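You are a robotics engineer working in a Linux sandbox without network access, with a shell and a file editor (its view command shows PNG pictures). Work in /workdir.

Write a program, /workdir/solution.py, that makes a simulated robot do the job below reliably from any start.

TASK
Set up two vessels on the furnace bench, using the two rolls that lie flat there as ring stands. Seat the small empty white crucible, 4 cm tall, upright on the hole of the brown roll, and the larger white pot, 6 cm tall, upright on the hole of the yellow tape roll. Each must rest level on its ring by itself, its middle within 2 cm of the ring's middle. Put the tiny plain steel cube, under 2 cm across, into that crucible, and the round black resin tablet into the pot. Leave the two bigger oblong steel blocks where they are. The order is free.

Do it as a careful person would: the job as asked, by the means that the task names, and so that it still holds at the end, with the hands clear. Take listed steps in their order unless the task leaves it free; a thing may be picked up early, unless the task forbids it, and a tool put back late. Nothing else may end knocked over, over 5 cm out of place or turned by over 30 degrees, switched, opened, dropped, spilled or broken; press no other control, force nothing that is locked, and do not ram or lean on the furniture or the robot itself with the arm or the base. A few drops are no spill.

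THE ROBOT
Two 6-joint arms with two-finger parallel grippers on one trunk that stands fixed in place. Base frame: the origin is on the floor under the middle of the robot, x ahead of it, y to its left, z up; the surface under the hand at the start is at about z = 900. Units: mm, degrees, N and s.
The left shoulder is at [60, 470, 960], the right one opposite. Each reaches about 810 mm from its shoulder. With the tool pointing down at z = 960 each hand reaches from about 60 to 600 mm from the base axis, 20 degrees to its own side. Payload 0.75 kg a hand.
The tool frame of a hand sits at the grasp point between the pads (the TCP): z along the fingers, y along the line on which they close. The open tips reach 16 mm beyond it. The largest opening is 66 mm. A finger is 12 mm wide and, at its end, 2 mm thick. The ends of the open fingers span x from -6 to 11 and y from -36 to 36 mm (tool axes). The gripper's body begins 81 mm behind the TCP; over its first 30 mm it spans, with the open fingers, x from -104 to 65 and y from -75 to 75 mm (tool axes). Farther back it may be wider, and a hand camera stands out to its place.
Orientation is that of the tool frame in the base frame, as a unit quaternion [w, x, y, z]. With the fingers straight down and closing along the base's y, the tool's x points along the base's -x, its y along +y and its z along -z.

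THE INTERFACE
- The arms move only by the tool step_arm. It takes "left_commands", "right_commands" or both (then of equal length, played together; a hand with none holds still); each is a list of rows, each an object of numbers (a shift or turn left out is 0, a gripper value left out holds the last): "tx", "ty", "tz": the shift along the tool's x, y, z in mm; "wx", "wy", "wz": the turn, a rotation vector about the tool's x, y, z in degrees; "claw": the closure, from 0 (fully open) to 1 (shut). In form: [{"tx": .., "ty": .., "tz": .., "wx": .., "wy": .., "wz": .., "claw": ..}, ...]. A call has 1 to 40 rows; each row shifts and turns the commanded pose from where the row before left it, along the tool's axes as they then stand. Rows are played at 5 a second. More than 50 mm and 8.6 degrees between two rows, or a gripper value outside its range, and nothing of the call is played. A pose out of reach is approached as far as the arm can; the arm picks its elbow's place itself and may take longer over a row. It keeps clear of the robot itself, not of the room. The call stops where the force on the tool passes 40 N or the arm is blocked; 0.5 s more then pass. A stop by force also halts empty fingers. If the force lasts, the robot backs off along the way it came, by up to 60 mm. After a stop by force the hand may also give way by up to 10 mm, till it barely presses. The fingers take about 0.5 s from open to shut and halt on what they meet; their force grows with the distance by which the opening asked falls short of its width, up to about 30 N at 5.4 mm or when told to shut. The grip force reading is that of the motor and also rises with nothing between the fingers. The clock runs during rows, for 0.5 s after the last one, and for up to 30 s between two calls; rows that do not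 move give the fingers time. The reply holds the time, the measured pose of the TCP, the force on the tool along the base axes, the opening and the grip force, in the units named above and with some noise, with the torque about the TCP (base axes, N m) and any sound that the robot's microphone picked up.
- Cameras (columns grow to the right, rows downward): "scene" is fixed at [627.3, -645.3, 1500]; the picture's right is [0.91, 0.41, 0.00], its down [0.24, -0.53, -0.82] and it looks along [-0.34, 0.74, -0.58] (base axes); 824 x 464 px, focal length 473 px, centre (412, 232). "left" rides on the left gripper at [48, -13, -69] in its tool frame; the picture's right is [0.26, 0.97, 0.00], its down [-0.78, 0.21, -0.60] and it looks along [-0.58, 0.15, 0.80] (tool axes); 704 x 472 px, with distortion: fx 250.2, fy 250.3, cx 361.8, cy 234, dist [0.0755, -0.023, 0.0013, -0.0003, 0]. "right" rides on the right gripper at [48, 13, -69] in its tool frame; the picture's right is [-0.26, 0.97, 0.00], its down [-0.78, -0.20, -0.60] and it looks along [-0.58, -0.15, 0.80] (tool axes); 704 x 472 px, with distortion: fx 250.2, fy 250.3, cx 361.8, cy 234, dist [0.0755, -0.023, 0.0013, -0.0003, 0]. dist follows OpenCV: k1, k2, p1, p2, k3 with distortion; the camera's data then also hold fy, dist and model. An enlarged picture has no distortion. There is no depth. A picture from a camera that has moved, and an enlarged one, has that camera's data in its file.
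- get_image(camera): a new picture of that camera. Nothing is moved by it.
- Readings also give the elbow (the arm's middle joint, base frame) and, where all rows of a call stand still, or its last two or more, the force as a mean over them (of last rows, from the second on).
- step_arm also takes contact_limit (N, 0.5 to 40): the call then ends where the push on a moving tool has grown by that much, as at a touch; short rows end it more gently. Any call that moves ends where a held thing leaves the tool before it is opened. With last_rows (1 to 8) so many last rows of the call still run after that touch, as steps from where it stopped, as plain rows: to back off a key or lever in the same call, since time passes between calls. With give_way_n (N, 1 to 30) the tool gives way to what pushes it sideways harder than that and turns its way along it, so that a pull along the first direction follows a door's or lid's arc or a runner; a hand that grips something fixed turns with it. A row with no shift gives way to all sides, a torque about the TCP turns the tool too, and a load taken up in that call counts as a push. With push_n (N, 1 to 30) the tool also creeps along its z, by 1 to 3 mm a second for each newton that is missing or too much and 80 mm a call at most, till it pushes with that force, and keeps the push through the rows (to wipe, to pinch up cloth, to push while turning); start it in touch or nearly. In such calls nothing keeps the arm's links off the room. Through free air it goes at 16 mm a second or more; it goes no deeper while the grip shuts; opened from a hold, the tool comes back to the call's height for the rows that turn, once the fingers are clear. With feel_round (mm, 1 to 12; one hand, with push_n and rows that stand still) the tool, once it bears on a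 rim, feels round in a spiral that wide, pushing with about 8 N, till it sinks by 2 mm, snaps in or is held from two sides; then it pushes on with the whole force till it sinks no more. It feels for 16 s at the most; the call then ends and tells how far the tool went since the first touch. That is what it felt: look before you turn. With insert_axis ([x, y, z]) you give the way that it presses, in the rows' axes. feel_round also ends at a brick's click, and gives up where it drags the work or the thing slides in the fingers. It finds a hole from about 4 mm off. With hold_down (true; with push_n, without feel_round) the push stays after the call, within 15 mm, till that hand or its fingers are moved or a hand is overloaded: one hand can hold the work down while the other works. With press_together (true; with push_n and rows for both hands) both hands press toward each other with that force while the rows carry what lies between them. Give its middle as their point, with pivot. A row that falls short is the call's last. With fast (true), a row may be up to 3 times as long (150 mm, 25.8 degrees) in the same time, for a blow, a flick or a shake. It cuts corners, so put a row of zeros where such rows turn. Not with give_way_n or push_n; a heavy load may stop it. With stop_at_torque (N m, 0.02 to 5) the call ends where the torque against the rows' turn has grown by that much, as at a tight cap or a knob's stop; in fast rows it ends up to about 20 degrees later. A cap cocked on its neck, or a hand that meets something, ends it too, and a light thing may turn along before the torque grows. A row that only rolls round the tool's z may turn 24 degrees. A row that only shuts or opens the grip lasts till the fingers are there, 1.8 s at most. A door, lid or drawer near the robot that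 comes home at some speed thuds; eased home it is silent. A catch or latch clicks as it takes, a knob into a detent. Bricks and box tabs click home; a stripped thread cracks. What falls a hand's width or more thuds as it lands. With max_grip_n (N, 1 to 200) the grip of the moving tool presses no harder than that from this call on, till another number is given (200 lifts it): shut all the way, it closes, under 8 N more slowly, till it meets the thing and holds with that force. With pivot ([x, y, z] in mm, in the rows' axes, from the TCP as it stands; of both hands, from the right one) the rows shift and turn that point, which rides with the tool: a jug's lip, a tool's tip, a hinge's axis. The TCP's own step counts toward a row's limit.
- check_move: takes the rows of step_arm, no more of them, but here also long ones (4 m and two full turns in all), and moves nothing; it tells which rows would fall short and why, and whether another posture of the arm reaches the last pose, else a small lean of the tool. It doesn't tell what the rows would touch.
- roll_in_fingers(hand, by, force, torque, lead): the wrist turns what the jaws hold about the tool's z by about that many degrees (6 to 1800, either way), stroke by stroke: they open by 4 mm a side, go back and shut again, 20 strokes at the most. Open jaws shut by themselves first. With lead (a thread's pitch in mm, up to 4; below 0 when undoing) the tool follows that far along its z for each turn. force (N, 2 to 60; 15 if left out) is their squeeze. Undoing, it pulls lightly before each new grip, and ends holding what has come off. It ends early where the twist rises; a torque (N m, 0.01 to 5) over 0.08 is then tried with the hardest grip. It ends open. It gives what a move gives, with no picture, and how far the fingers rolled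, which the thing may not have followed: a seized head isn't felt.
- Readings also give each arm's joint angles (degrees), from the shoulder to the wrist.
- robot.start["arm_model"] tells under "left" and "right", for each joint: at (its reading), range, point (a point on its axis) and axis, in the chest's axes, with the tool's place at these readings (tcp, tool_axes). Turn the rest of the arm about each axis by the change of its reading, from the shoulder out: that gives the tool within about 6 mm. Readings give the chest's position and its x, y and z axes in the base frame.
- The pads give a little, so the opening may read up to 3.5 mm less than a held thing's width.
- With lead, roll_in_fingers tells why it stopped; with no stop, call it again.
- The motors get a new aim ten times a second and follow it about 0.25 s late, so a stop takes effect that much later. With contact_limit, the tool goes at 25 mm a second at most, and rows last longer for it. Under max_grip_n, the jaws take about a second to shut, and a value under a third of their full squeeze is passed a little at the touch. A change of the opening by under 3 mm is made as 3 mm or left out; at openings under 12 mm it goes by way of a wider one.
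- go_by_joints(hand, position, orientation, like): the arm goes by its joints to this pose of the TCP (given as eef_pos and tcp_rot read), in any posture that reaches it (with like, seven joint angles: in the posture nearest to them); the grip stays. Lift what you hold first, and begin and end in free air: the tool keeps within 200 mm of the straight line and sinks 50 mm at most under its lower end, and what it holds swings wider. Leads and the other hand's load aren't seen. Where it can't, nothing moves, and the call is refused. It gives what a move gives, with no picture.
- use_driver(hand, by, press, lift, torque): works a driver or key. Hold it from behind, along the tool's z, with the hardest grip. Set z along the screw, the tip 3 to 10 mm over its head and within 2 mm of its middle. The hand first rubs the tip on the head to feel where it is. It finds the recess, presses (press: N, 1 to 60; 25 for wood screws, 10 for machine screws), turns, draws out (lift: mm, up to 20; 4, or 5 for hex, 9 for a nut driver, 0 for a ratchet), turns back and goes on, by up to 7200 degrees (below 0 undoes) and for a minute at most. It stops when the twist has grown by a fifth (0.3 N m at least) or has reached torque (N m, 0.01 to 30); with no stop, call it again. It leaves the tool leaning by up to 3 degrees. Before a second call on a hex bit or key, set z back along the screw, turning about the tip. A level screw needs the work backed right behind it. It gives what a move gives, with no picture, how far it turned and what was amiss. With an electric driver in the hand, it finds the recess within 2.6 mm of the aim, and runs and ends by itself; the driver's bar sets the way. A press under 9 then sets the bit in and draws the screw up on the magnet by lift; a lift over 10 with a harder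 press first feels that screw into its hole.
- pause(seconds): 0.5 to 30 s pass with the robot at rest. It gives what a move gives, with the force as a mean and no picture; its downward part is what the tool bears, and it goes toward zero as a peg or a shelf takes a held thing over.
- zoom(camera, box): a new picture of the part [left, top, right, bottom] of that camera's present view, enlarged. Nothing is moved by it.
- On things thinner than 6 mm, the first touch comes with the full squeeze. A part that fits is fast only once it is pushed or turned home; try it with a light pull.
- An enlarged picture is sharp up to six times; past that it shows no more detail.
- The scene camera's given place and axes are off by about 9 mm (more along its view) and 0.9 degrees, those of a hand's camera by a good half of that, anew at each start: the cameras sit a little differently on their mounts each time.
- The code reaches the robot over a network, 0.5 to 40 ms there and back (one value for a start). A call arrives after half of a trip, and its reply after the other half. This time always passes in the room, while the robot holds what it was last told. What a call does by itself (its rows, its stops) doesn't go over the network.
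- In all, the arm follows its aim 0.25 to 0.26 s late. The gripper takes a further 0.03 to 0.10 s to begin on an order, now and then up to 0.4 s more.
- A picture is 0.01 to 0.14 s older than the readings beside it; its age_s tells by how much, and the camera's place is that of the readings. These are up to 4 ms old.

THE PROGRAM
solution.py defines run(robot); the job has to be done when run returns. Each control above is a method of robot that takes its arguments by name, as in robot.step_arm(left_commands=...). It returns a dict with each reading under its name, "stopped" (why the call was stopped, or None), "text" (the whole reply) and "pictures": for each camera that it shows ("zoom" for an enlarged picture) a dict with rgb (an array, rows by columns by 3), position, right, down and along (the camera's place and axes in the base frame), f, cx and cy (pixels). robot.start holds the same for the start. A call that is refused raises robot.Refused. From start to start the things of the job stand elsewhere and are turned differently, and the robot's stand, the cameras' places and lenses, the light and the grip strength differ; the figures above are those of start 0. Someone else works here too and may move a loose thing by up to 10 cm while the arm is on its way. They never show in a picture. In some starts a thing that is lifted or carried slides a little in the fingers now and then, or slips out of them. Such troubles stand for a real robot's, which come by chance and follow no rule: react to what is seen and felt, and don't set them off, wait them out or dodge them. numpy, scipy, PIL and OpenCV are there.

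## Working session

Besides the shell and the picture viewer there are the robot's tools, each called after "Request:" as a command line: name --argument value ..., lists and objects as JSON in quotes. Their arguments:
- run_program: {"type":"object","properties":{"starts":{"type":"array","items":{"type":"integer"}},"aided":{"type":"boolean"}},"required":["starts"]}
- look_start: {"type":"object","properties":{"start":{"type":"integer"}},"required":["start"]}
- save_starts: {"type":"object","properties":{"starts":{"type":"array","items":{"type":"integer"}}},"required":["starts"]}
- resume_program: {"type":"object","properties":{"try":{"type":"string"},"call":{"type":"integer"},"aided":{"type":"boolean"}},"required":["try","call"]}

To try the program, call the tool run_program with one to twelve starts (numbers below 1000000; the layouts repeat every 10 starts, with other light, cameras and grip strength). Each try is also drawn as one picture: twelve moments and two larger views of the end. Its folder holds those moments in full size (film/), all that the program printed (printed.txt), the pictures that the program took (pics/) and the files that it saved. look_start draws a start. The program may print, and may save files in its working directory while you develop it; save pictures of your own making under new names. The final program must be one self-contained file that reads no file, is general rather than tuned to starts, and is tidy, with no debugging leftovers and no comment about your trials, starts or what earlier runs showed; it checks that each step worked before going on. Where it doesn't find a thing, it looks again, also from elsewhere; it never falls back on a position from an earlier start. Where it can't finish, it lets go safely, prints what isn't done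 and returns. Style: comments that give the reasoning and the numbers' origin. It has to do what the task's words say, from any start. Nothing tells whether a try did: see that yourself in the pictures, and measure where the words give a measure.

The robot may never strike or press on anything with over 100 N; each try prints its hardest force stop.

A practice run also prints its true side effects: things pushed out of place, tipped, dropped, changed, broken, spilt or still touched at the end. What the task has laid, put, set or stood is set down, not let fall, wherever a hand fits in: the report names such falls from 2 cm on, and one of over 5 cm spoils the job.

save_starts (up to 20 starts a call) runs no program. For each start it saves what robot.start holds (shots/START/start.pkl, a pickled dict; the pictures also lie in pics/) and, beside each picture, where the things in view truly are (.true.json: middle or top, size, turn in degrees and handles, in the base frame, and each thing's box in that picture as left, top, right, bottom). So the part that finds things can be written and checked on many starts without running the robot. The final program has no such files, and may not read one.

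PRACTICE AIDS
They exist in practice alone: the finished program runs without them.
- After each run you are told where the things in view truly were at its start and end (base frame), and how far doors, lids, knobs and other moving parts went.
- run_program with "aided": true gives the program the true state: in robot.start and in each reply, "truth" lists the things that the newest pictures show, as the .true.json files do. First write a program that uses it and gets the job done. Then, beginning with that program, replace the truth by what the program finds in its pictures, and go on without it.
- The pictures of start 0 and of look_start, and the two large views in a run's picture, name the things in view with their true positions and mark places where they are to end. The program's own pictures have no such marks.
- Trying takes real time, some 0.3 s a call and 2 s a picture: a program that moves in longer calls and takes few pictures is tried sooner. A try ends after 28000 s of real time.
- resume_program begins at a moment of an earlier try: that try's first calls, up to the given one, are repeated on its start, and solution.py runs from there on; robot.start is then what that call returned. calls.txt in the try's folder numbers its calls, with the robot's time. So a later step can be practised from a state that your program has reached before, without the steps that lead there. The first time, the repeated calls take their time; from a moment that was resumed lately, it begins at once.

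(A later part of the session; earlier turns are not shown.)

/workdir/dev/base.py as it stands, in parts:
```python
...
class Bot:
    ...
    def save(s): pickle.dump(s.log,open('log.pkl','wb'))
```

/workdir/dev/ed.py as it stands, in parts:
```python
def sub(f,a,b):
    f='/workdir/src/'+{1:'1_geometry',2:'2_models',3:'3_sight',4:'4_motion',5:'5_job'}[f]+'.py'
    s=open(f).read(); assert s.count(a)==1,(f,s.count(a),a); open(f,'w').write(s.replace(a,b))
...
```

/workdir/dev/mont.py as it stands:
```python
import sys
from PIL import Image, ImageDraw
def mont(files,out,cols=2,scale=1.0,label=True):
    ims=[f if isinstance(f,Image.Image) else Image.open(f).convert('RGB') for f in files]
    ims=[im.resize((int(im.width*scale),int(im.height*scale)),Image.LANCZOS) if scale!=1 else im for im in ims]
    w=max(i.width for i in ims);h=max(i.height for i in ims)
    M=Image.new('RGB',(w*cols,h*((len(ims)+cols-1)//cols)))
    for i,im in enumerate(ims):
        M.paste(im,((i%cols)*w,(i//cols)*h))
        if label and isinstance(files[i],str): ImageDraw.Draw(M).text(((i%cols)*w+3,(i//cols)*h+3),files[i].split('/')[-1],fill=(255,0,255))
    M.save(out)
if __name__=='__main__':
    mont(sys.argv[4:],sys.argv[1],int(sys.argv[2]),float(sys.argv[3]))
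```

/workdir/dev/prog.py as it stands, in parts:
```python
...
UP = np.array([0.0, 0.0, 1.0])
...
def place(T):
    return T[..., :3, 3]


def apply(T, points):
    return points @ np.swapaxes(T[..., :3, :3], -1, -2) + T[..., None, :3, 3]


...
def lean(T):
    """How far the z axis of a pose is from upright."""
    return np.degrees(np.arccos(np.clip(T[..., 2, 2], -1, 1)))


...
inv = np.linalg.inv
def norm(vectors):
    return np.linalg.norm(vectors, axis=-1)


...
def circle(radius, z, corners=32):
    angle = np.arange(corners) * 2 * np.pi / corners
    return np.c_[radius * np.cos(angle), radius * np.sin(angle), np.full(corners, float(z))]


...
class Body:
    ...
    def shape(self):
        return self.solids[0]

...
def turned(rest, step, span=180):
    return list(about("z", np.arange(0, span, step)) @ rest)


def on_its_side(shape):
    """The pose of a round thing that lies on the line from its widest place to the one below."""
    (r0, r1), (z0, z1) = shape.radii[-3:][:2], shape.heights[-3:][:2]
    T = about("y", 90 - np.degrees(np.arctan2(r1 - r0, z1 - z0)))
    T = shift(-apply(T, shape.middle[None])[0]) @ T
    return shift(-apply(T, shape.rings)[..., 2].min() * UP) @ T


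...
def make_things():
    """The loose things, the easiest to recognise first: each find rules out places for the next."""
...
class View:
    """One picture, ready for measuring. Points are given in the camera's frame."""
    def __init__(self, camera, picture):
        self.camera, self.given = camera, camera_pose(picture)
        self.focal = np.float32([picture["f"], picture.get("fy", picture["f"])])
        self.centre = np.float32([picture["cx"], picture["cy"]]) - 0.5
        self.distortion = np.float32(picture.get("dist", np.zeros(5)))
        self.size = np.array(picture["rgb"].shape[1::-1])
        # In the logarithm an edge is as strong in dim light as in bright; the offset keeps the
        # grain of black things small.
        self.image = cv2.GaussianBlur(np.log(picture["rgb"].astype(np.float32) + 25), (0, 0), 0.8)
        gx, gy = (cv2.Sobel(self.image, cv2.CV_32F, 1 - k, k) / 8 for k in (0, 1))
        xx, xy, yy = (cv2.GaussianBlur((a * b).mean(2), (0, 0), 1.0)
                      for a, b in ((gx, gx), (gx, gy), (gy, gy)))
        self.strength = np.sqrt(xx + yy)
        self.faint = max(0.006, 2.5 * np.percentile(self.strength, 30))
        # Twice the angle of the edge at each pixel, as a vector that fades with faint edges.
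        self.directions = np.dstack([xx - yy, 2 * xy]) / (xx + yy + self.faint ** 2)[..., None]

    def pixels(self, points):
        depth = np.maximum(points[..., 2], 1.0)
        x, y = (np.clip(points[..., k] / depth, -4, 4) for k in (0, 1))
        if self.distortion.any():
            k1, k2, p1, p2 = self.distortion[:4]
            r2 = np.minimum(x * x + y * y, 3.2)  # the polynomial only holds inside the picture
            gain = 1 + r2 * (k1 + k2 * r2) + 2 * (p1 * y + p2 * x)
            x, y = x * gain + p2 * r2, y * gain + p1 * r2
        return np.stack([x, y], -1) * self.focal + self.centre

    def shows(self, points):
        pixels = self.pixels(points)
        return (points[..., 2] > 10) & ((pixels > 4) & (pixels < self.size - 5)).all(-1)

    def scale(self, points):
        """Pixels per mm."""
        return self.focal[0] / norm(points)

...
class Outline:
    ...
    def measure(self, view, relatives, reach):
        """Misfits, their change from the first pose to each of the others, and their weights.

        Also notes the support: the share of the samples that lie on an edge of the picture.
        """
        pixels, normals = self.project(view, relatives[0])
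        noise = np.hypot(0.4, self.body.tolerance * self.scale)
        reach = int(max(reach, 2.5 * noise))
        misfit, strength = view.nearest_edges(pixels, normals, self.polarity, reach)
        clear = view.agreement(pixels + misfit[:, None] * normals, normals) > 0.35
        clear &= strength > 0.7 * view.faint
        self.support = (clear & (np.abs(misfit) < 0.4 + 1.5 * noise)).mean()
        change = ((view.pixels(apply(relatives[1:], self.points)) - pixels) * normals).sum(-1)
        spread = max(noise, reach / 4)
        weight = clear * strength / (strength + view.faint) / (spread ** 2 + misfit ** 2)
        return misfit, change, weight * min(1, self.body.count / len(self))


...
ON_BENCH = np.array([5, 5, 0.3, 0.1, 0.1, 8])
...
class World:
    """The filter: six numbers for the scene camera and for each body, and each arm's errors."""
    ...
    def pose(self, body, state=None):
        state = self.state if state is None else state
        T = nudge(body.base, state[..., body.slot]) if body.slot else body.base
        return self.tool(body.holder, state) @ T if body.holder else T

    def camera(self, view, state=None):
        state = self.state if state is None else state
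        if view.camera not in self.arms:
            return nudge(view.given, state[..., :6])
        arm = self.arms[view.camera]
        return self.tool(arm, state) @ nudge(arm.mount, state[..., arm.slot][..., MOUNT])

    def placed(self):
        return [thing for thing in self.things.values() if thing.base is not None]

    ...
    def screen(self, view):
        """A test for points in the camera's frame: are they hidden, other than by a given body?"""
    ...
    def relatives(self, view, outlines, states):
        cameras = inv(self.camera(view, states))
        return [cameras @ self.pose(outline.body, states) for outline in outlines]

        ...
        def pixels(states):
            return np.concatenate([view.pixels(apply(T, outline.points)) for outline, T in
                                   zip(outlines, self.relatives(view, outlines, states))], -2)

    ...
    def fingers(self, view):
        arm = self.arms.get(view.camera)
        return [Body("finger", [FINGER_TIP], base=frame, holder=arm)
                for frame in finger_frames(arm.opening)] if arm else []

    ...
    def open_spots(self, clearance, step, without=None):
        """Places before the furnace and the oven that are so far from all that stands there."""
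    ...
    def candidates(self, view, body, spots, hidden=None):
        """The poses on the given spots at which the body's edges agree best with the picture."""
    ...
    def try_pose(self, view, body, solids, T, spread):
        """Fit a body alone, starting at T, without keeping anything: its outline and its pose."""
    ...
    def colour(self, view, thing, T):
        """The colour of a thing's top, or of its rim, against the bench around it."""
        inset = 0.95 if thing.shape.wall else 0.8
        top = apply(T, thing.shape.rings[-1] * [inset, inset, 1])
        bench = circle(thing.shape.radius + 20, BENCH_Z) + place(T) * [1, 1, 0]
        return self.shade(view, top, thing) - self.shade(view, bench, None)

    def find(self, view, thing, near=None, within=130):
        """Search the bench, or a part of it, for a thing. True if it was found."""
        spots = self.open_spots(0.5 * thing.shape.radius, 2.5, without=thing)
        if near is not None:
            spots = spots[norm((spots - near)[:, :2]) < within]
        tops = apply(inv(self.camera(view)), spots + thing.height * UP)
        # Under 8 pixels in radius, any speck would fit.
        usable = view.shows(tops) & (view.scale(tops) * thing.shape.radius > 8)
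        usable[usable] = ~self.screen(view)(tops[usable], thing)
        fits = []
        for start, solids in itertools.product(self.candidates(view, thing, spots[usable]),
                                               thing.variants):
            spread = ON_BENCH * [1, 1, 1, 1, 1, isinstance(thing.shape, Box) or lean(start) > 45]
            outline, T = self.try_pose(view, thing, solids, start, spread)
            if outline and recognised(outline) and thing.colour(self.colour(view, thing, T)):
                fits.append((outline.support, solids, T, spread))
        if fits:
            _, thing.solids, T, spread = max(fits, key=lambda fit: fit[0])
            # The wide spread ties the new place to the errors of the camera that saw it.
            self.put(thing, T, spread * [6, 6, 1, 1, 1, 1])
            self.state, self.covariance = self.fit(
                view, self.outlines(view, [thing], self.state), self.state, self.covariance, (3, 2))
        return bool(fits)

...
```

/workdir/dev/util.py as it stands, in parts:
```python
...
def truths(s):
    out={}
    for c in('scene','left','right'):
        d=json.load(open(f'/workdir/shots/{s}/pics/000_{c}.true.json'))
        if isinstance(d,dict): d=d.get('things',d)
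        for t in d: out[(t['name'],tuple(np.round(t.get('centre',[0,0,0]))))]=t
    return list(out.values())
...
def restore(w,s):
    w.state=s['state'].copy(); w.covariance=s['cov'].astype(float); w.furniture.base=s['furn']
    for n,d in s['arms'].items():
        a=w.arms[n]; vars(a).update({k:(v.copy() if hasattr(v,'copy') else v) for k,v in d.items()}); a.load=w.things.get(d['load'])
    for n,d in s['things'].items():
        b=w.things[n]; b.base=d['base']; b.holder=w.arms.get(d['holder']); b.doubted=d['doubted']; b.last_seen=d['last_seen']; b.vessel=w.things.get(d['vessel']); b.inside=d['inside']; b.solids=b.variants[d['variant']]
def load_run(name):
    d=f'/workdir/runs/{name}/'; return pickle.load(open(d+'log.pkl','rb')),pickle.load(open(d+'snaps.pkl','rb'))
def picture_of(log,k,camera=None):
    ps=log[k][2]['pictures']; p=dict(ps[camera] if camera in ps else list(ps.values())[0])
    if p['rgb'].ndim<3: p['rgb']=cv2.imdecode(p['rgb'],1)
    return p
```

```bash
cd /workdir; cat dev/hook.py dev/util.py dev/build.sh dev/both.sh dev/ed.py dev/f4.py; ls dev; ls runs; nproc
```

```text
# ================= development hook =================
import pickle as _pickle, time as _time, traceback as _tb, sys as _sys
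_sys.path.insert(0,'/workdir/dev')
import util as _U
_run=run
class _Spy:
    def __init__(s,robot): s._r=robot; s.start=robot.start; s.Refused=robot.Refused; s.log=[('start',{},robot.start)]; s.truth={}; s.note(robot.start)
    def note(s,r):
        for t in r.get('truth',[]) or []: s.truth[t['name']]=t
    def __getattr__(s,name):
        f=getattr(s._r,name)
        def g(**kw):
            r=f(**kw); s.note(r); c=dict(r)
            if c.get('pictures'): c['pictures']={k:dict(p,rgb=cv2.imencode('.png',p['rgb'],[cv2.IMWRITE_PNG_COMPRESSION,1])[1]) for k,p in c['pictures'].items()}
            s.log.append((name,kw,c)); return r
        return g
def run(robot):
    spy=_Spy(robot); F=open('trace.txt','w'); me=_sys.modules.get(__name__) or type('M',(),globals())
    M=type('M',(),{k:staticmethod(v) if callable(v) else v for k,v in globals().items() if k in('apply','place')})
    tr=lambda *a:print(' '.join(' '.join(map(str,(len(spy.log)-1,)+a)).replace('[ ','[').replace(' ]',']').split(' ')).replace('   ',' ').replace('  ',' '),file=F,flush=True)
    study,follow,open_to,update=Driver.study,Driver.follow,Driver.open_to,World.update; last={}; snaps=[]
    def upd(s,view,bodies):
        o=update(s,view,bodies); last['o']=o; return o
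    def st(s,view,near=None):
        if view is None: return []
        w=s.world; arm=w.arms.get(view.camera); T0=w.tool(arm) if arm else None
        pre=_U.snapshot(w); r=study(s,view,near); out=[]; snaps.append((len(spy.log)-1,view.camera,pre,_U.snapshot(w),[b.name for b in r]))
        for o in last['o']:
            if o.body is not w.furniture: out.append('%s %.2f/%d%s'%(o.body.name[:6],o.support,len(o),'?' if o.body.doubted else ''))
        tr('LOOK',view.camera,int(view.focal[0]),'; '.join(out),'| new',[b.name for b in r if b not in [o.body for o in last['o'] if o.support>CONFIRMED]],'| dtool',difference(w.tool(arm),T0).round(1) if arm else '')
        for t in spy.log[-1][2].get('truth',[]) or []:
            for n in _U.NAMES.get(t['name'],[]):
                b=w.things[n]
                if n in('cube','tablet','pot','crucible') and (b.holder or (b.base is not None and b in r and arm and norm(place(w.pose(b))-place(w.tool(arm)))<90)):
                    tr('    true',n,t['centre'],'tilt',t['tilt'],'z',t['foot_top_z'],*(('est',apply(w.pose(b),(b.height/2*UP)[None])[0].round(1),'lean %.1f'%lean(w.pose(b))) if b.base is not None else ()))
        for n in('crucible','pot'):
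            if w.things[n] in r and not w.things[n].holder:
                e=w.edges_in(view,w.things[n])
                if e: tr('    EDGES',n,'%.3f faint %.3f'%(e,view.faint),'in' if w.things[{'pot':'tablet','crucible':'cube'}[n]].vessel else 'empty')
        if arm and arm.load: tr('    held',difference(inv(w.tool(arm))@w.pose(arm.load),arm.load.base).round(1))
        if view.rgb is not None: _U.overlay(M,w,view,view.rgb,1).save('o%03d_%s.jpg'%(len(spy.log)-1,view.camera),quality=88)
        return r
    def fo(s,arm,poses,*a,**k):
        try: follow(s,arm,poses,*a,**k)
        finally:
            r=spy.log[-1][2]; T=poses[-1]
            tr('MOVE',arm.name,len(poses),'to',place(T).round(1),'az %.0f t %.0f'%(azimuth_of(T),180-lean(T)),'miss',difference(s.world.tool(arm),T).round(1),'q',arm.joints[2:].round(0),'F %.0f'%norm(np.array(r[arm.name+'_wrist_force'])),r['stopped'] or '')
    def op(s,arm,opening,**k):
        try: open_to(s,arm,opening,**k)
        finally: tr('CLAW',arm.name,round(float(opening),1),'->',arm.opening,spy.log[-1][2][arm.name+'_gripper_force'])
    vi=View.__init__
    def v_(s,c,p): vi(s,c,p); s.rgb=p['rgb']
    View.__init__=v_; Driver.study,Driver.follow,Driver.open_to,World.update=st,fo,op,upd
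    np.set_printoptions(suppress=True,linewidth=250); t0=_time.time(); c0=_time.process_time()
    import builtins; pr=builtins.print
    globals()['print']=lambda *a,**k:(pr(*a,**k),None if 'file' in k else tr('##',*a))
    try: _run(spy)
    except Exception: pr(_tb.format_exc()[-900:]); tr(_tb.format_exc())
    finally:
        View.__init__=vi; Driver.study,Driver.follow,Driver.open_to,World.update=study,follow,open_to,update
        _pickle.dump(spy.log,open('log.pkl','wb')); _pickle.dump(snaps,open('snaps.pkl','wb')); pr('calls',len(spy.log),'real %.0f cpu %.0f'%(_time.time()-t0,_time.process_time()-c0))
import sys; sys.path.insert(0,'/workdir/dev')
import numpy as np, pickle, json, cv2, time
from PIL import Image
from mont import mont
np.set_printoptions(precision=2,suppress=True,linewidth=200)
NAMES={'crucible':['crucible'],'emery cloth roll':['brown roll'],'dosing pot':['pot'],'tape roll':['yellow roll'],'steel section':['cube'],'resin tablet':['tablet'],'steel test block':['block','second block'],'glued stud pair':['stud','second stud']}
ROOM={0:(0,0),1:(0,0),5:(0,0),2:(100,-50),6:(100,-50),8:(100,-50),3:(50,-50),4:(50,-50),9:(50,-50),7:(50,150)}
def truths(s):
    out={}
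    for c in('scene','left','right'):
        d=json.load(open(f'/workdir/shots/{s}/pics/000_{c}.true.json'))
        if isinstance(d,dict): d=d.get('things',d)
        for t in d: out[(t['name'],tuple(np.round(t.get('centre',[0,0,0]))))]=t
    return list(out.values())
def true_of(name,p,tr):
    c=[t for t in tr if name in NAMES.get(t['name'],[])]
    return min(c,key=lambda t:np.hypot(*(np.array(t['centre'][:2])-p[:2]))) if c else None
def overlay(P,w,view,rgb,z=2,hull=False):
    im=cv2.resize(rgb,None,fx=z,fy=z,interpolation=cv2.INTER_CUBIC).copy()
    bodies=[b for b in (w.furniture,*w.things.values()) if b.base is not None and not b.inside]+w.fingers(view)
    os_=w.outlines(view,bodies,w.state)
    dot=lambda a,c:cv2.circle(im,(int(round(((a[0]+.5)*z-.5)*16)),int(round(((a[1]+.5)*z-.5)*16))),int(8+3*z),c,-1,cv2.LINE_AA,4)
    for o,T in zip(os_,w.relatives(view,os_,w.state)):
        for a in o.project(view,T)[0]: dot(a,(255,0,255) if o.body.doubted else (255,0,0))
    if hull:
        C=np.linalg.inv(w.camera(view)); L=[]
        for arm in w.arms.values():
            f,r=w.arm_solids(arm); L+=f+(r if arm.name!=view.camera else [])
        if w.furniture.base is not None: L+=[(b,w.pose(w.furniture)) for b in w.fittings]
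        for s,T in L:
            i,_=s.edges_from(np.linalg.inv(C@T)[:3,3]); X=P.apply(C@T,np.concatenate([s.points[i]+k*s.steps[i] for k in(-.4,-.2,0,.2,.4)]))
            for a in view.pixels(X[view.shows(X)]): dot(a,(0,255,255))
    return Image.fromarray(im)

def snapshot(w):
    an=lambda a:a.name if a else None
    return dict(state=w.state.copy(),cov=w.covariance.astype(np.float32),furn=w.furniture.base,
      arms={n:dict(joints=a.joints.copy(),opening=a.opening,command=a.command.copy(),friction=a.friction.copy(),droop=a.droop.copy(),load=an(a.load),gripped=a.gripped,mount=a.mount) for n,a in w.arms.items()},
      things={n:dict(base=b.base,holder=an(b.holder),doubted=b.doubted,last_seen=b.last_seen,vessel=an(b.vessel),inside=b.inside,variant=[i for i,v in enumerate(b.variants) if v is b.solids][0],rests=len(b.rests)) for n,b in w.things.items()})
def restore(w,s):
    w.state=s['state'].copy(); w.covariance=s['cov'].astype(float); w.furniture.base=s['furn']
    for n,d in s['arms'].items():
        a=w.arms[n]; vars(a).update({k:(v.copy() if hasattr(v,'copy') else v) for k,v in d.items()}); a.load=w.things.get(d['load'])
    for n,d in s['things'].items():
        b=w.things[n]; b.base=d['base']; b.holder=w.arms.get(d['holder']); b.doubted=d['doubted']; b.last_seen=d['last_seen']; b.vessel=w.things.get(d['vessel']); b.inside=d['inside']; b.solids=b.variants[d['variant']]
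def load_run(name):
    d=f'/workdir/runs/{name}/'; return pickle.load(open(d+'log.pkl','rb')),pickle.load(open(d+'snaps.pkl','rb'))
def picture_of(log,k,camera=None):
    ps=log[k][2]['pictures']; p=dict(ps[camera] if camera in ps else list(ps.values())[0])
    if p['rgb'].ndim<3: p['rgb']=cv2.imdecode(p['rgb'],1)
    return p
#!/bin/bash
# usage: build.sh [lib|dev|final]
cd /workdir
cat src/[1-9]_*.py > dev/prog.py
case "$1" in
 dev) cat dev/prog.py dev/hook.py > solution.py;;
 final) cp dev/prog.py solution.py;;
esac
#!/bin/bash
export OMP_NUM_THREADS=1 OPENBLAS_NUM_THREADS=1; cd /workdir/dev; ./build.sh lib; f=$1; shift
python3 $f 0 "$@" > /tmp/a.txt 2>&1 & python3 $f 1 "$@" > /tmp/b.txt 2>&1; wait; cat /tmp/a.txt /tmp/b.txt | sort -V
def sub(f,a,b):
    f='/workdir/src/'+{1:'1_geometry',2:'2_models',3:'3_sight',4:'4_motion',5:'5_job'}[f]+'.py'
    s=open(f).read(); assert s.count(a)==1,(f,s.count(a),a); open(f,'w').write(s.replace(a,b))
def span(f,a,z,b):
    f='/workdir/src/'+{1:'1_geometry',2:'2_models',3:'3_sight',4:'4_motion',5:'5_job'}[f]+'.py'
    s=open(f).read(); assert s.count(a)==1,(f,s.count(a),a); i=s.index(a); j=s.index(z,i) if z else len(s); open(f,'w').write(s[:i]+b+s[j:])
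# offline survey on logged pictures
from f1 import *
def runs(pat):
    for d in sorted(glob.glob('/workdir/runs/'+pat)):
        n=os.path.basename(d); f=f'/workdir/v/sv_{n}.pkl'
        if not os.path.exists(f):
            log=pickle.load(open(d+'/log.pkl','rb')); k=1
            while log[k][0]=='zoom': k+=1
            pickle.dump((log[0][2],[picture_of(log,i) for i in range(1,k)]),open(f,'wb'))
        yield (n,*pickle.load(open(f,'rb')),truths(int(n.split('start')[1])%10))
def survey(st,zs):
    w=World(st); v=View('scene',st['pictures']['scene']); w.find_furniture(v); R=[]
    for view in [v]+[View('scene',z) for z in zs]+[View(c,st['pictures'][c]) for c in('left','right')]:
        w.absorb(view)
        for b in w.things.values():
            if b.missing: w.find(view,b)
        yield w,view
def report(name,st,zs,tr):
    t0=time.time(); out=[]
    for w,view in survey(st,zs):
        out.append('%.1f'%resid(w,tr)[3])
    bad=[]
    for n,b in w.things.items():
        if b.base is None: bad.append(n+' missing'); continue
        p=place(w.pose(b)); t=true_of(n,p,tr)
        if t and norm(p[:2]-t['centre'][:2])>25: bad.append(n+' WRONG %d %d'%tuple(p[:2]))
    s=int(name.split('start')[-1])%10; F=w.pose(w.furniture); 
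    A=[(place(w.pose(b))[:2],true_of(n,place(w.pose(b)),tr)) for n,b in w.things.items() if b.base is not None]; A=[(p@[1,1j],np.array(t['centre'][:2])@[1,1j]) for p,t in A if t and norm(p-t['centre'][:2])<25]; A,B=np.array(A).T
    z=((A-A.mean())*(B-B.mean()).conj()).sum(); z/=abs(z); f=(place(F)[:2]@[1,1j]-A.mean())/z+B.mean()-(250+ROOM[s][0]+1j*(ROOM[s][1]-220))
    print(name,'rms',' '.join(out),'n %d scale %.3f yaw %.1f'%resid(w,tr)[:3],'furn %.1f %.1f %.1f'%(f.real,f.imag,azimuth_of(F)-np.degrees(np.angle(z))),bad,'%.0fs'%(time.time()-t0),flush=True)
if __name__=='__main__':
    L=list(runs(sys.argv[2] if len(sys.argv)>2 else '01[03]_start*'))+([(n,st,[],tr) for n,st,tr in starts() if int(n)>9] if len(sys.argv)<3 else [])
    for a in L[int(sys.argv[1])::2]: report(*a)
__pycache__
base.py
both.sh
build.sh
calib.py
e1.py
ed.py
f1.py
f2.py
f3.py
f4.py
furn.py
h1.py
hook.py
i1.py
i2.py
m1.py
m2.py
mont.py
p1.py
p2.py
prog.py
s1.py
s2.py
s3.py
s4.py
s5.py
shape_over.py
t1.py
t2.py
t3.py
t4.py
t5.py
t6.py
t7.py
t8.py
util.py
vis0.py
002_start1
003_start3
003_start4
004_start4
005_start6
005_start7
006_start6
006_start7
007_start7
008_start7
009_start7
010_start7
010_start8
011_start8
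012_start8
013_start0
013_start1
013_start2
013_start3
013_start4
013_start5
013_start6
013_start8
013_start9
2
```

View /workdir/start0/pics/000_scene.png

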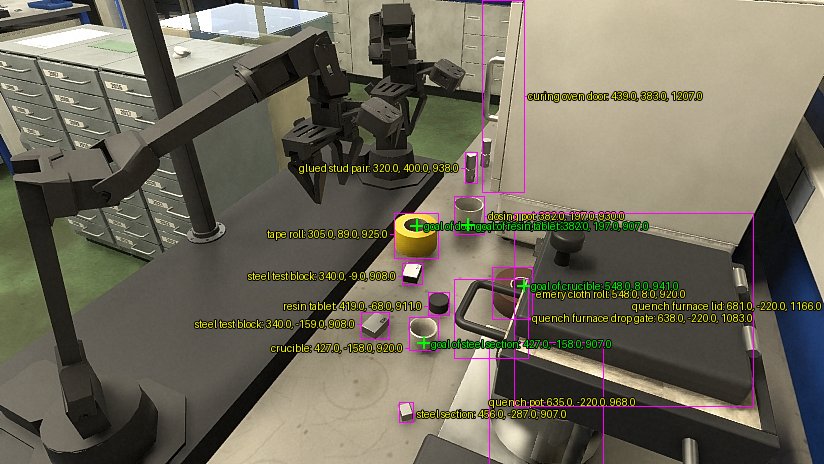

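```bash
cd /workdir; cat dev/i2.py dev/f1.py dev/e1.py dev/p1.py; ls shots; python3 - <<'E'
import sys; sys.path.insert(0,'dev')
from util import *
for s in range(10):
    print(s,' '.join('%s(%d,%d)'%(t['name'].split()[0][:5]+t['name'].split()[-1][:3],*t['centre'][:2]) for t in sorted(truths(s),key=lambda t:t['name'])))
E
```

```text
from util import *
import prog as P, glob, os, sys
from prog import *
def meas(self,view,vessel):
    T = inv(self.camera(view)) @ self.pose(vessel)
    eye, mouth = place(inv(T)), vessel.shape.radii[-1] - vessel.shape.wall
    points = grid(*2 * [np.arange(-13, 13, 0.5)], [22])
    points = points[norm(points[:, :2]) < 13]
    crossing = points + (eye - points) * (vessel.height - 22) / (eye[2] - 22)
    seen = apply(T, points)
    keep = (norm(crossing[:, :2]) < mouth - 3) & view.shows(seen)
    if not keep.any() or eye[2]<vessel.height: return None
    keep[keep] = ~self.screen(view)(seen[keep], vessel)
    if keep.mean()<0.15: return None
    px=view.pixels(seen[keep])
    rim=self.shade(view,apply(self.pose(vessel),vessel.shape.rings[-1]*[.95,.95,1]),vessel).mean()
    b=view.sample(view.image,px).mean(-1)-rim; s=view.sample(view.strength,px)
    return keep.mean(),view.scale(place(T)),np.median(b),np.percentile(b,20),np.percentile(s,90),np.percentile(s,97),view.faint,np.exp(rim)-25
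rows={'crucible':[],'pot':[]}
for d in sorted(glob.glob('/workdir/runs/%s_start*'%sys.argv[1])):
    name=os.path.basename(d); log,snaps=load_run(name); w=World(log[0][2])
    for k,cam,pre,post,shown in snaps:
        if 'pictures' not in log[k][2]: continue
        restore(w,post); view=None
        for v,c in(('crucible','cube'),('pot','tablet')):
            if v not in shown: continue
            view=view or View(cam,picture_of(log,k if k>3 or cam=='scene' else 0,cam)); m=meas(w,view,w.things[v])
            if m: rows[v].append((name[-8:],k,cam,'IN' if w.things[c].inside else 'held' if w.things[c].holder else '--',np.round(m,3)))
for v in rows:
    print(v,'keep scale med p20 s90 s97 faint rim')
    for r in sorted(rows[v],key=lambda r:r[3]):
        if r[-1][1]>1.0: print('  ',r[0][-1],r[1],r[2][0],r[3],*r[-1][:-1].round(2).tolist(),int(r[-1][-1]))
from util import *
import prog as P, sys, glob, os
from prog import *
def starts():
    for s in range(20): yield str(s),pickle.load(open(f'/workdir/shots/{s}/start.pkl','rb')),truths(s)
    for d in []:
        f=f'/tmp/st_{os.path.basename(d)}.pkl'
        if not os.path.exists(f): pickle.dump(pickle.load(open(d+'/log.pkl','rb'))[0][2],open(f,'wb'))
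        yield os.path.basename(d),pickle.load(open(f,'rb')),truths(int(d.split('start')[1])%10)
def resid(w,tr):
    A=[];B=[]
    for n,b in w.things.items():
        if b.base is not None:
            p=place(w.pose(b)); t=true_of(n,p,tr)
            if t and norm(p[:2]-t['centre'][:2])<45: A.append(p[:2]);B.append(t['centre'][:2])
    A=np.array(A)@[1,1j];B=np.array(B)@[1,1j]; A0=A-A.mean();B0=B-B.mean(); z=(A0*B0.conj()).sum()/(abs(B0)**2).sum()
    return len(A),abs(z)-1,np.degrees(np.angle(z)),np.sqrt((abs(A0-B0*z/abs(z))**2).mean())
if __name__=='__main__':
  for name,st,tr in list(starts())[int(sys.argv[1])::2]:
    t0=time.time(); w=World(st); v=View('scene',st['pictures']['scene']); ok=w.find_furniture(v)
    o=w.outlines(v,[w.furniture],w.state)[0]; T=w.relatives(v,[o],np.array([w.state,w.state]))[0]; o.measure(v,T,2); t1=time.time()
    for b in w.things.values(): w.find(v,b)
    print(name,ok,'sup %.2f'%o.support,'cam',w.state[:6].round(1).tolist(),'n %d scale %.3f yaw %.1f rms %.1f'%resid(w,tr),'%.1fs'%(t1-t0),flush=True)
# errors of the estimates against the truth through a run; prints only changes
from util import *
import prog as P, sys
from prog import *
for name in sys.argv[1:]:
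    log,snaps=load_run(name); w=World(log[0][2]); last={}; tl=[]; print('==',name)
    for e in log:
        for t in e[2].get('truth',[]) or []:
            key=t['name']
            if len(NAMES.get(key,[]))>1:
                old=[k for k in last if k[0]==key and np.hypot(*(np.array(last[k]['centre'][:2])-t['centre'][:2]))<45]
                last[old[0] if old else (key,len(last))]=t
            else: last[(key,0)]=t
        tl.append(list(last.values()))
    prev={}
    for k,cam,pre,post,shown in snaps:
        restore(w,post); out=[]
        for n,b in w.things.items():
            if b.holder or b.inside: continue
            if b.base is None: s=None
            else:
                p=apply(w.pose(b),(b.height/2*UP)[None])[0]; t=true_of(n,p,tl[k])
                if t is None or n not in shown: continue
                s=(p-t['centre'])[:2]
            o=prev.get(n,'x')
            if (s is None)!=(o is None) or isinstance(o,str) or (s is not None and norm(s-o)>3.5):
                out.append('%s %s'%(n,'LOST' if s is None else s.round().astype(int).tolist())); prev[n]=s
        if out: print(k,cam[0],'; '.join(out))
from util import *
import prog as P
def world(s,job=None):
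    st=pickle.load(open(f'/workdir/shots/{s}/start.pkl','rb')); tr=truths(s)+truths((s+10)%20)
    R=type('R',(),{'start':st}); j=P.Job(R); w=j.world
    w.put(w.furniture,P.shift([250+ROOM[s%10][0],-220+ROOM[s%10][1],900]),np.zeros(6)); seen=set()
    for t in tr:
        k=(t['name'],tuple(np.round(np.array(t.get('centre',[0,0,0]))/20)))
        if k in seen or t['name'] not in NAMES or abs(t['centre'][1])>620: continue
        seen.add(k)
        for n in NAMES[t['name']]:
            if w.things[n].base is None: w.put(w.things[n],P.shift(t['centre'][:2]+[900])@P.about('z',t['yaw']),np.zeros(6)); break
    for a in w.arms.values(): a.joints=a.inverse(P.shift([220,a.shoulder[1],1120])@P.heading(0,0))
    return j
def show(j,t):
    w=j.world; arm=t.arm; thing=t.thing; T=w.pose(thing)@P.about('z',t.skew)@t.grip; held=P.inv(t.grip); c=P.end_costs(w,arm,thing,held[None],t.width,t.goal)[0]; E=t.goal.ends(thing,held[None],t.width)[0][0,c.argmin()]
    fall=P.apply(E@held,thing.shape.middle[None])[0,2]-thing.height/2-6-t.goal.point()[2]
    f=lambda T:'az %4.0f tilt %3.0f q %s'%(P.azimuth_of(T),np.degrees(np.arctan2((P.about('z',-P.azimuth_of(T))@T)[0,2],-T[2,2])),arm.inverse(T).round(0)[2:])
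    print('  ',thing.name,'>',t.goal.partner.name if t.goal.partner else t.goal.spot,arm.name,'c %.0f w %.0f op %.0f'%(t.cost,t.width,t.opening),'skew %d'%t.skew if thing.name=='cube' else '',f(T),'room %.1f'%P.Planner(w,arm,t.opening,partner=thing).room(np.array([P.backed(T,d) for d in(0,8,16,28)])).min(),'->',f(E),'fall %.1f'%fall if isinstance(t.goal,P.Fill) else '',end=' ')
def play(j):
    w=j.world
    for c,v,r in j.pairs:
        for _ in range(5):
            if j.seated(v,r) and c.inside: break
            t0=time.time(); t=j.next_move(c,v,r)
            if not t.arm: print('   NONE',c.name,v.name,c.inside); break
            show(j,t); print('%.1fs'%(time.time()-t0),flush=True)
            if isinstance(t.goal,P.Fill): c.inside=True; c.base=None
            else: w.put(v,P.shift(t.goal.point()),np.zeros(6))
if __name__=='__main__':
  for s in map(int,sys.argv[1:]):
    j=world(s); print(s); play(j)
0
1
10
11
12
13
14
15
16
17
18
19
2
3
4
5
6
7
8
9
0 crucicru(427,-158) curindoo(439,383) dosinpot(382,197) emeryrol(548,8) gluedpai(320,400) quencgat(638,-220) quenclid(681,-220) quencpot(635,-220) resintab(419,-68) steelsec(456,-287) steelblo(340,-159) steelblo(340,-9) taperol(305,89)
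1 crucicru(277,-429) curindoo(439,383) curindia(435,451) curinswi(435,569) dosinpot(323,202) emeryrol(448,-209) gluedpai(330,500) gluedpai(320,400) quencgat(638,-220) quencswi(505,-422) quenclid(681,-220) resintab(274,-86) steelsec(499,-374) steelblo(340,-240) steelblo(340,-90) taperol(397,13)
2 crucicru(571,-327) curindoo(539,333) curindia(535,401) curinswi(535,519) dosinpot(459,187) emeryrol(542,-131) gluedpai(430,450) gluedpai(420,350) resintab(397,-132) steelsec(498,-340) steelblo(440,-194) steelblo(440,-44) taperol(481,56)
3 crucicru(429,-288) curindoo(489,333) dosinpot(424,269) emeryrol(621,-3) gluedpai(370,350) gluedpai(380,450) resintab(415,-129) steelsec(541,-267) steelblo(390,-188) steelblo(390,-38) taperol(484,40)
4 crucicru(367,-331) curindoo(489,333) curindia(485,401) curinswi(485,519) dosinpot(411,138) emeryrol(490,-144) gluedpai(380,450) gluedpai(370,350) quencgat(688,-270) quencswi(555,-472) quencpot(685,-270) resintab(364,-131) steelsec(537,-311) steelblo(390,-226) steelblo(390,-76) taperol(500,-2)
5 crucicru(465,-211) curindoo(439,383) dosinpot(400,307) emeryrol(584,34) gluedpai(320,400) gluedpai(330,500) quencgat(638,-220) quenclid(681,-220) quencpot(635,-220) resintab(282,10) steelsec(371,-150) steelblo(389,-100) steelblo(389,50) taperol(345,143)
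6 crucicru(480,-248) curindoo(539,333) dosinpot(414,236) emeryrol(538,5) gluedpai(420,350) gluedpai(430,450) quencswi(605,-472) resintab(471,-96) steelsec(546,-106) steelblo(401,0) steelblo(401,-150) taperol(391,100)
7 crucicru(351,-197) dosinpot(350,333) emeryrol(510,-48) quencgat(688,-70) quencswi(555,-272) resintab(317,-90) steelsec(427,-300) steelblo(390,51) steelblo(390,-99) taperol(334,211)
8 crucicru(503,-239) curindoo(539,333) curindia(535,401) dosinpot(497,323) emeryrol(630,40) gluedpai(420,350) gluedpai(430,450) resintab(399,1) steelsec(379,-139) steelblo(440,-86) steelblo(440,64) taperol(456,168)
9 crucicru(381,-507) curindoo(489,333) curindia(485,401) curinswi(485,519) dosinpot(428,173) emeryrol(545,-71) gluedpai(380,450) gluedpai(370,350) quencgat(688,-270) quencswi(555,-472) quenclid(731,-270) resintab(330,-304) steelsec(472,-476) steelblo(390,-279) steelblo(390,-129) taperol(392,-21)
```

```bash
cd /workdir; cp -r src src_bak3; cd dev; python3 - <<'E'
from ed import *
sub(3,"""        self.directions = np.dstack([xx - yy, 2 * xy]) / (xx + yy + self.faint ** 2)[..., None]
""","""        self.directions = np.dstack([xx - yy, 2 * xy]) / (xx + yy + self.faint ** 2)[..., None]
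        self.mask = None

    def without(self, segments):
        \"\"\"The same view, blind within three pixels of some line segments.\"\"\"
        view = copy.copy(self)
        view.mask = np.ones(self.strength.shape, np.uint8)
        cv2.polylines(view.mask, np.int32(np.round(self.pixels(segments))), False, 0, 6)
        view.directions = self.directions * view.mask[..., None]
        return view
""")
sub(3,"""        return (points[..., 2] > 10) & ((pixels > 4) & (pixels < self.size - 5)).all(-1)
""","""        shown = (points[..., 2] > 10) & ((pixels > 4) & (pixels < self.size - 5)).all(-1)
        if self.mask is not None:
            column, row = np.int32(np.round(pixels[shown])).T
            shown[shown] = self.mask[row, column]
        return shown
""")
sub(3,"""        self.support = (clear & (np.abs(misfit) < 0.4 + 1.5 * noise)).mean()
""","""        matched = clear & (np.abs(misfit) < 0.4 + 1.5 * noise)
        self.support = matched.mean()
        across = (normals @ circle(1, 0)[:16, :2].T) ** 4
        self.least_support = (matched @ across / (across.sum(0) + 1)).min()
""")
sub(3,"""    def find(self, view, thing, near=None, within=130):""","""    def unexplained(self, view, missing):
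        \"\"\"The view without the edges of all that is known, of which chance fits are mostly made.\"\"\"
        bodies = [self.furniture, *self.fingers(view), *self.placed()]
        outlines = self.outlines(view, [body for body in bodies if body not in missing], self.state)
        segments = [apply(T, outline.points[:, None] + [[-0.5], [0.5]] * outline.steps[:, None])
                    for outline, T in zip(outlines, self.relatives(view, outlines, self.state))]
        return view.without(np.concatenate(segments)) if segments else view

    def find(self, view, thing, near=None, within=130):""")
E
cat > g1.py <<'E'
# true fits and best phantoms, with and without masks
from util import *
import prog as P, sys, glob, os
from prog import *
def fits(w,view,mview,thing,spots):
    tops = apply(inv(w.camera(view)), spots + thing.height * UP)
    usable = view.shows(tops) & (view.scale(tops) * thing.shape.radius > 8)
    usable[usable] = ~w.screen(view)(tops[usable], thing)
    out=[]
    for start, solids in itertools.product(w.candidates(mview, thing, spots[usable]), thing.variants):
        spread = ON_BENCH * [1, 1, 1, 1, 1, isinstance(thing.shape, Box) or lean(start) > 45]
        o, T = w.try_pose(mview, thing, solids, start, spread)
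        if o and o.support>0.3: out.append((o.support,o.least_support,len(o),o.share,o.scale,*w.colour(view,thing,T),*place(T),lean(T)))
    return out
rows=[]
names=sorted(os.path.basename(d) for d in glob.glob('/workdir/runs/013_start*') if not d.endswith('8'))+['010_start7']
for name in names[int(sys.argv[1])::2]:
    log,snaps=load_run(name); w=World(log[0][2])
    for i,(k,cam,pre,post,shown) in enumerate(snaps):
        if i>5 and i%3: continue
        if 'pictures' not in log[k][2] and i>5: continue
        restore(w,post); kk=k if i>5 or (cam=='scene' and i>0) else 0
        try: view=View(cam,picture_of(log,kk,cam))
        except Exception as e: print('skip',name,k,e); continue
        for n in('cube','tablet','crucible','pot','stud','block'):
            b=w.things[n]
            # phantom: a twin of the thing while the thing itself is known
            twin=make_things()[n]; twin.slot=b.slot
            w2=copy.copy(w); w2.things=dict(w.things); 
            if n in('tablet','crucible','pot'): twin.rests+=turned(on_its_side(twin.shape),15,360)
            w2.state=np.r_[w.state,np.zeros(6)]; w2.covariance=np.pad(w.covariance,(0,6)); twin.slot=slice(len(w.state),len(w.state)+6); w2.things['twin']=twin
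            spots=w2.open_spots(0.5*b.shape.radius,2.5)
            for mode,mv in(('plain',view),('mask',w2.unexplained(view,[]))):
                for f in fits(w2,view,mv,twin,spots): rows.append((name,k,cam,n,'ph',mode,f))
            if b.base is not None and not b.holder and abs(place(w.pose(b))[2]-900)<4 and not b.doubted:
                p=place(w.pose(b)); base=b.base; b.base=None
                spots=w.open_spots(0.5*b.shape.radius,2.5); spots=spots[norm(spots-p)<20]
                if len(spots):
                  for mode,mv in(('plain',view),('mask',w.unexplained(view,[]))):
                    F=[f for f in fits(w,view,mv,b,spots) if norm(np.array(f[8:11])-p)<6]
                    if F: rows.append((name,k,cam,n,'true',mode,max(F)))
                b.base=base
    pickle.dump(rows,open(f'/workdir/v/g1_{sys.argv[1]}.pkl','wb')); print(name,len(rows),flush=True)
E
timeout 570 ./both.sh g1.py
```

```text
(no output)
```

```bash
cat /tmp/a.txt /tmp/b.txt; ls -la /workdir/v/g1*; pgrep -af g1.py
```

```text
013_start0 804
013_start2 1341
013_start4 1959
013_start1 555
013_start3 1568
013_start5 2459
-rw-r--r-- 1 agent agent 440783 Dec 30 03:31 /workdir/v/g1_0.pkl
-rw-r--r-- 1 agent agent 554283 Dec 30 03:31 /workdir/v/g1_1.pkl
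```

```bash
cd /workdir/dev; cat > g2.py <<'E'
from util import *
from prog import *
rows=sum((pickle.load(open(f'/workdir/v/g1_{i}.pkl','rb')) for i in(0,1)),[])
T=make_things()
def old(n,f): return f[3]>.45 and f[0]>(0.55 if n=='stud' else .33)+1.6/np.sqrt(f[2])
def rule(c,ls,sh): return lambda n,f: f[3]>sh and f[0]>c+1.6/np.sqrt(f[2]) and f[1]>ls
for nm,mode,r in[('old','plain',old),('old','mask',old),('.33 .25 .45','plain',rule(.33,.25,.45)),('.33 .25 .45','mask',rule(.33,.25,.45)),('.33 .3 .4','mask',rule(.33,.3,.4)),('.33 .35 .4','mask',rule(.33,.35,.4)),('.3 .35 .4','mask',rule(.3,.35,.4)),('.36 .3 .4','mask',rule(.36,.3,.4))]:
    out=[]
    for n in('cube','tablet','crucible','pot','stud','block'):
        ok=lambda f:r(n,f) and T[n].colour(np.array(f[5:8]))
        tr=[x for x in rows if x[3]==n and x[4]=='true' and x[5]==mode]; ph={x[:2] for x in rows if x[3]==n and x[4]=='ph' and x[5]==mode and ok(x[6])}
        out.append('%s %d/%d ph %d'%(n,sum(ok(x[6]) for x in tr),len(tr),len(ph)))
    print(nm,mode,' | '.join(out))
r=rule(.33,.25,.4)
for x in rows:
    if x[4]=='ph' and x[5]=='mask' and r(x[3],x[6]) and T[x[3]].colour(np.array(x[6][5:8])): print(x[0][-1],*x[1:4],np.round(x[6],2).tolist())
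print('tablet true colours',np.sort([np.mean(x[6][5:8]) for x in rows if x[3]=='tablet' and x[4]=='true' and x[5]=='mask']).round(2))
E
python3 g2.py
```

```text
old plain cube 27/29 ph 24 | tablet 38/41 ph 3 | crucible 29/29 ph 0 | pot 25/29 ph 2 | stud 12/16 ph 0 | block 45/48 ph 12
old mask cube 26/28 ph 7 | tablet 38/41 ph 2 | crucible 28/29 ph 0 | pot 25/29 ph 1 | stud 12/15 ph 1 | block 45/48 ph 2
.33 .25 .45 plain cube 27/29 ph 21 | tablet 38/41 ph 2 | crucible 29/29 ph 0 | pot 25/29 ph 1 | stud 14/16 ph 13 | block 45/48 ph 6
.33 .25 .45 mask cube 26/28 ph 6 | tablet 38/41 ph 2 | crucible 28/29 ph 0 | pot 25/29 ph 0 | stud 13/15 ph 6 | block 45/48 ph 2
.33 .3 .4 mask cube 26/28 ph 6 | tablet 38/41 ph 2 | crucible 28/29 ph 1 | pot 25/29 ph 0 | stud 13/15 ph 7 | block 45/48 ph 2
.33 .35 .4 mask cube 26/28 ph 6 | tablet 38/41 ph 1 | crucible 27/29 ph 1 | pot 25/29 ph 0 | stud 13/15 ph 7 | block 44/48 ph 2
.3 .35 .4 mask cube 26/28 ph 6 | tablet 38/41 ph 2 | crucible 27/29 ph 1 | pot 26/29 ph 0 | stud 13/15 ph 7 | block 44/48 ph 4
.36 .3 .4 mask cube 25/28 ph 6 | tablet 38/41 ph 1 | crucible 26/29 ph 1 | pot 25/29 ph 0 | stud 13/15 ph 7 | block 45/48 ph 0
0 129 scene tablet [0.52, 0.41, 85.0, 0.89, 1.84, -0.7, -0.69, -0.67, 392.56, -34.81, 917.99, 90.0]
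2 3 left stud [0.59, 0.43, 49.0, 1.0, 0.81, -0.29, -0.28, -0.27, 419.79, 471.36, 899.97, 0.0]
4 0 scene stud [0.81, 0.67, 27.0, 1.0, 0.37, 0.07, 0.09, 0.12, 373.06, 348.2, 900.0, 0.01]
4 0 scene stud [0.69, 0.56, 26.0, 1.0, 0.35, 0.1, 0.12, 0.15, 383.38, 447.53, 899.99, 0.0]
4 0 scene stud [0.74, 0.48, 27.0, 1.0, 0.37, 0.05, 0.07, 0.1, 372.98, 349.54, 899.96, 0.01]
4 99 right stud [0.76, 0.47, 37.0, 0.41, 1.17, -1.0, -0.9, -0.79, 466.92, 196.46, 899.15, 0.0]
1 0 scene stud [0.73, 0.6, 26.0, 1.0, 0.31, 0.1, 0.11, 0.13, 350.43, 511.25, 900.03, 0.0]
1 0 scene stud [0.81, 0.68, 27.0, 1.0, 0.33, 0.08, 0.1, 0.13, 339.17, 412.17, 900.05, 0.0]
1 0 scene stud [0.85, 0.7, 27.0, 1.0, 0.33, 0.09, 0.11, 0.14, 338.88, 413.57, 899.97, 0.01]
1 0 scene stud [0.73, 0.6, 26.0, 1.0, 0.31, 0.09, 0.1, 0.11, 350.41, 513.21, 899.95, 0.0]
3 0 scene tablet [0.84, 0.33, 19.0, 1.0, 0.38, -0.31, -0.32, -0.32, 353.11, 337.88, 918.02, 90.0]
3 0 scene tablet [0.79, 0.28, 19.0, 1.0, 0.38, -0.32, -0.32, -0.33, 352.54, 340.64, 917.97, 90.0]
3 0 scene stud [0.79, 0.69, 29.0, 1.0, 0.39, 0.25, 0.26, 0.34, 362.55, 344.04, 900.0, 0.0]
3 0 scene stud [0.7, 0.55, 27.0, 1.0, 0.36, 0.2, 0.21, 0.24, 370.12, 441.0, 899.98, 0.0]
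3 0 scene stud [0.69, 0.47, 29.0, 1.0, 0.39, 0.2, 0.22, 0.3, 362.9, 341.41, 900.05, 0.0]
3 0 scene stud [0.71, 0.57, 28.0, 1.0, 0.37, 0.18, 0.19, 0.23, 370.33, 439.92, 900.05, 0.0]
3 23 right cube [0.65, 0.47, 57.0, 0.95, 1.29, -0.29, -0.27, -0.27, 525.99, -244.35, 900.17, 0.01]
3 23 right cube [0.77, 0.56, 53.0, 0.9, 1.29, -0.26, -0.25, -0.26, 525.72, -244.58, 899.95, 0.01]
3 23 right cube [0.63, 0.36, 51.0, 0.84, 1.29, -0.29, -0.28, -0.29, 525.26, -245.79, 900.03, 0.0]
3 23 right cube [0.63, 0.42, 54.0, 0.84, 1.28, -0.32, -0.31, -0.32, 524.87, -247.01, 900.1, 0.0]
3 31 right cube [0.78, 0.71, 51.0, 0.8, 1.48, -0.24, -0.23, -0.22, 526.45, -246.31, 900.3, 0.01]
3 48 left cube [0.81, 0.57, 16.0, 0.52, 0.88, -0.42, -0.41, -0.39, 523.68, -254.03, 899.92, 0.0]
3 48 left cube [0.78, 0.55, 18.0, 0.55, 0.87, -0.33, -0.31, -0.3, 522.43, -252.76, 899.92, 0.0]
3 48 left cube [0.75, 0.51, 16.0, 0.5, 0.87, -0.42, -0.4, -0.38, 523.02, -252.73, 900.01, 0.0]
3 48 left cube [0.86, 0.56, 14.0, 0.5, 0.84, -0.32, -0.31, -0.29, 531.84, -269.21, 900.04, 0.0]
3 64 left cube [0.8, 0.63, 15.0, 0.47, 0.82, -0.47, -0.45, -0.43, 523.93, -253.61, 899.96, 0.0]
3 64 left cube [0.74, 0.52, 19.0, 0.59, 0.82, -0.45, -0.43, -0.41, 522.9, -253.12, 900.05, 0.0]
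3 64 left cube [0.79, 0.59, 19.0, 0.56, 0.82, -0.37, -0.36, -0.34, 522.43, -253.01, 899.97, 0.0]
3 64 left cube [0.83, 0.63, 18.0, 0.55, 0.82, -0.46, -0.45, -0.42, 522.74, -252.57, 900.03, 0.0]
3 64 left cube [0.79, 0.33, 14.0, 0.48, 0.79, -0.31, -0.29, -0.28, 531.54, -268.73, 900.03, 0.0]
3 64 left cube [0.72, 0.57, 18.0, 0.51, 0.85, -0.42, -0.41, -0.39, 521.96, -251.56, 900.16, 0.0]
3 64 left cube [0.76, 0.63, 21.0, 0.58, 0.85, -0.36, -0.35, -0.33, 521.6, -251.11, 900.08, 0.0]
3 89 left block [0.51, 0.4, 80.0, 0.82, 0.81, -0.37, -0.5, -0.51, 567.45, 49.59, 900.01, 0.0]
5 0 scene stud [0.75, 0.61, 24.0, 0.83, 0.37, 0.07, 0.09, 0.11, 334.18, 519.36, 899.95, 0.0]
5 0 scene stud [0.8, 0.64, 25.0, 0.86, 0.38, 0.03, 0.05, 0.08, 334.3, 517.56, 900.06, 0.0]
5 0 scene stud [0.77, 0.68, 31.0, 1.0, 0.4, 0.19, 0.22, 0.25, 323.76, 417.53, 900.01, 0.0]
5 0 scene stud [0.75, 0.65, 28.0, 0.93, 0.4, 0.18, 0.2, 0.22, 323.39, 419.64, 899.94, 0.01]
5 1 scene crucible [0.87, 0.6, 62.0, 0.41, 1.34, 0.56, 0.73, 0.78, 586.85, 46.61, 899.99, 0.0]
5 2 scene cube [0.64, 0.29, 28.0, 0.56, 1.34, 0.03, 0.03, 0.06, 439.46, 365.01, 900.0, 0.01]
5 2 scene cube [0.76, 0.49, 21.0, 0.4, 1.34, 0.3, 0.3, 0.27, 439.45, 367.14, 900.01, 0.01]
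5 2 scene cube [0.81, 0.56, 21.0, 0.42, 1.34, 0.06, 0.06, 0.03, 440.44, 368.12, 900.02, 0.01]
5 6 right stud [0.78, 0.59, 18.0, 0.49, 0.33, 0.25, 0.26, 0.26, 406.11, 523.15, 899.85, 0.0]
5 6 right stud [0.94, 0.76, 18.0, 0.49, 0.34, 0.31, 0.32, 0.32, 405.66, 512.42, 899.94, 0.01]
5 6 right stud [0.89, 0.7, 18.0, 0.47, 0.35, 0.41, 0.42, 0.43, 405.21, 497.21, 900.08, 0.01]
5 143 scene cube [0.55, 0.38, 73.0, 0.91, 2.15, -0.08, -0.08, -0.09, 438.36, 356.52, 900.01, 0.01]
5 143 scene cube [0.52, 0.37, 77.0, 0.92, 2.15, -0.09, -0.09, -0.09, 437.45, 354.94, 900.0, 0.01]
5 143 scene block [0.49, 0.36, 134.0, 0.96, 2.19, -0.06, -0.06, -0.07, 431.64, 341.98, 899.99, 0.01]
tablet true colours [-0.72 -0.64 -0.61 -0.57 -0.57 -0.56 -0.56 -0.56 -0.55 -0.55 -0.54 -0.53 -0.53 -0.52 -0.51 -0.51 -0.51 -0.51 -0.49 -0.49 -0.49 -0.49 -0.49 -0.48 -0.48 -0.48 -0.47 -0.46 -0.46 -0.44 -0.44 -0.44 -0.44
 -0.43 -0.43 -0.43 -0.41 -0.35 -0.31 -0.15 -0.14]
```

```bash
cd /workdir/dev; python3 - <<'E'
from util import *
from prog import *
ims=[]
for name,k,p in(('013_start5',2,(439,365,908)),('013_start5',143,(438,356,908)),('013_start5',6,(406,515,938)),('013_start0',129,(392,-35,918))):
    log,snaps=load_run(name); w=World(log[0][2])
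    s=[s for s in snaps if s[0]==k][-1]; restore(w,s[3]); pic=picture_of(log,k,s[1]); v=View(s[1],pic)
    px=v.pixels(apply(inv(w.camera(v)),np.array([p],float)))[0]; im=pic['rgb'].copy(); cv2.circle(im,tuple(int(x) for x in px),25,(255,0,0),1)
    x0,y0=[int(np.clip(px[i]-150,0,v.size[i]-300)) for i in(0,1)]; ims.append(im[y0:y0+300,x0:x0+300])
Image.fromarray(np.hstack(ims)).save('/workdir/v/ph.png')
E
```

```text
(no output)
```

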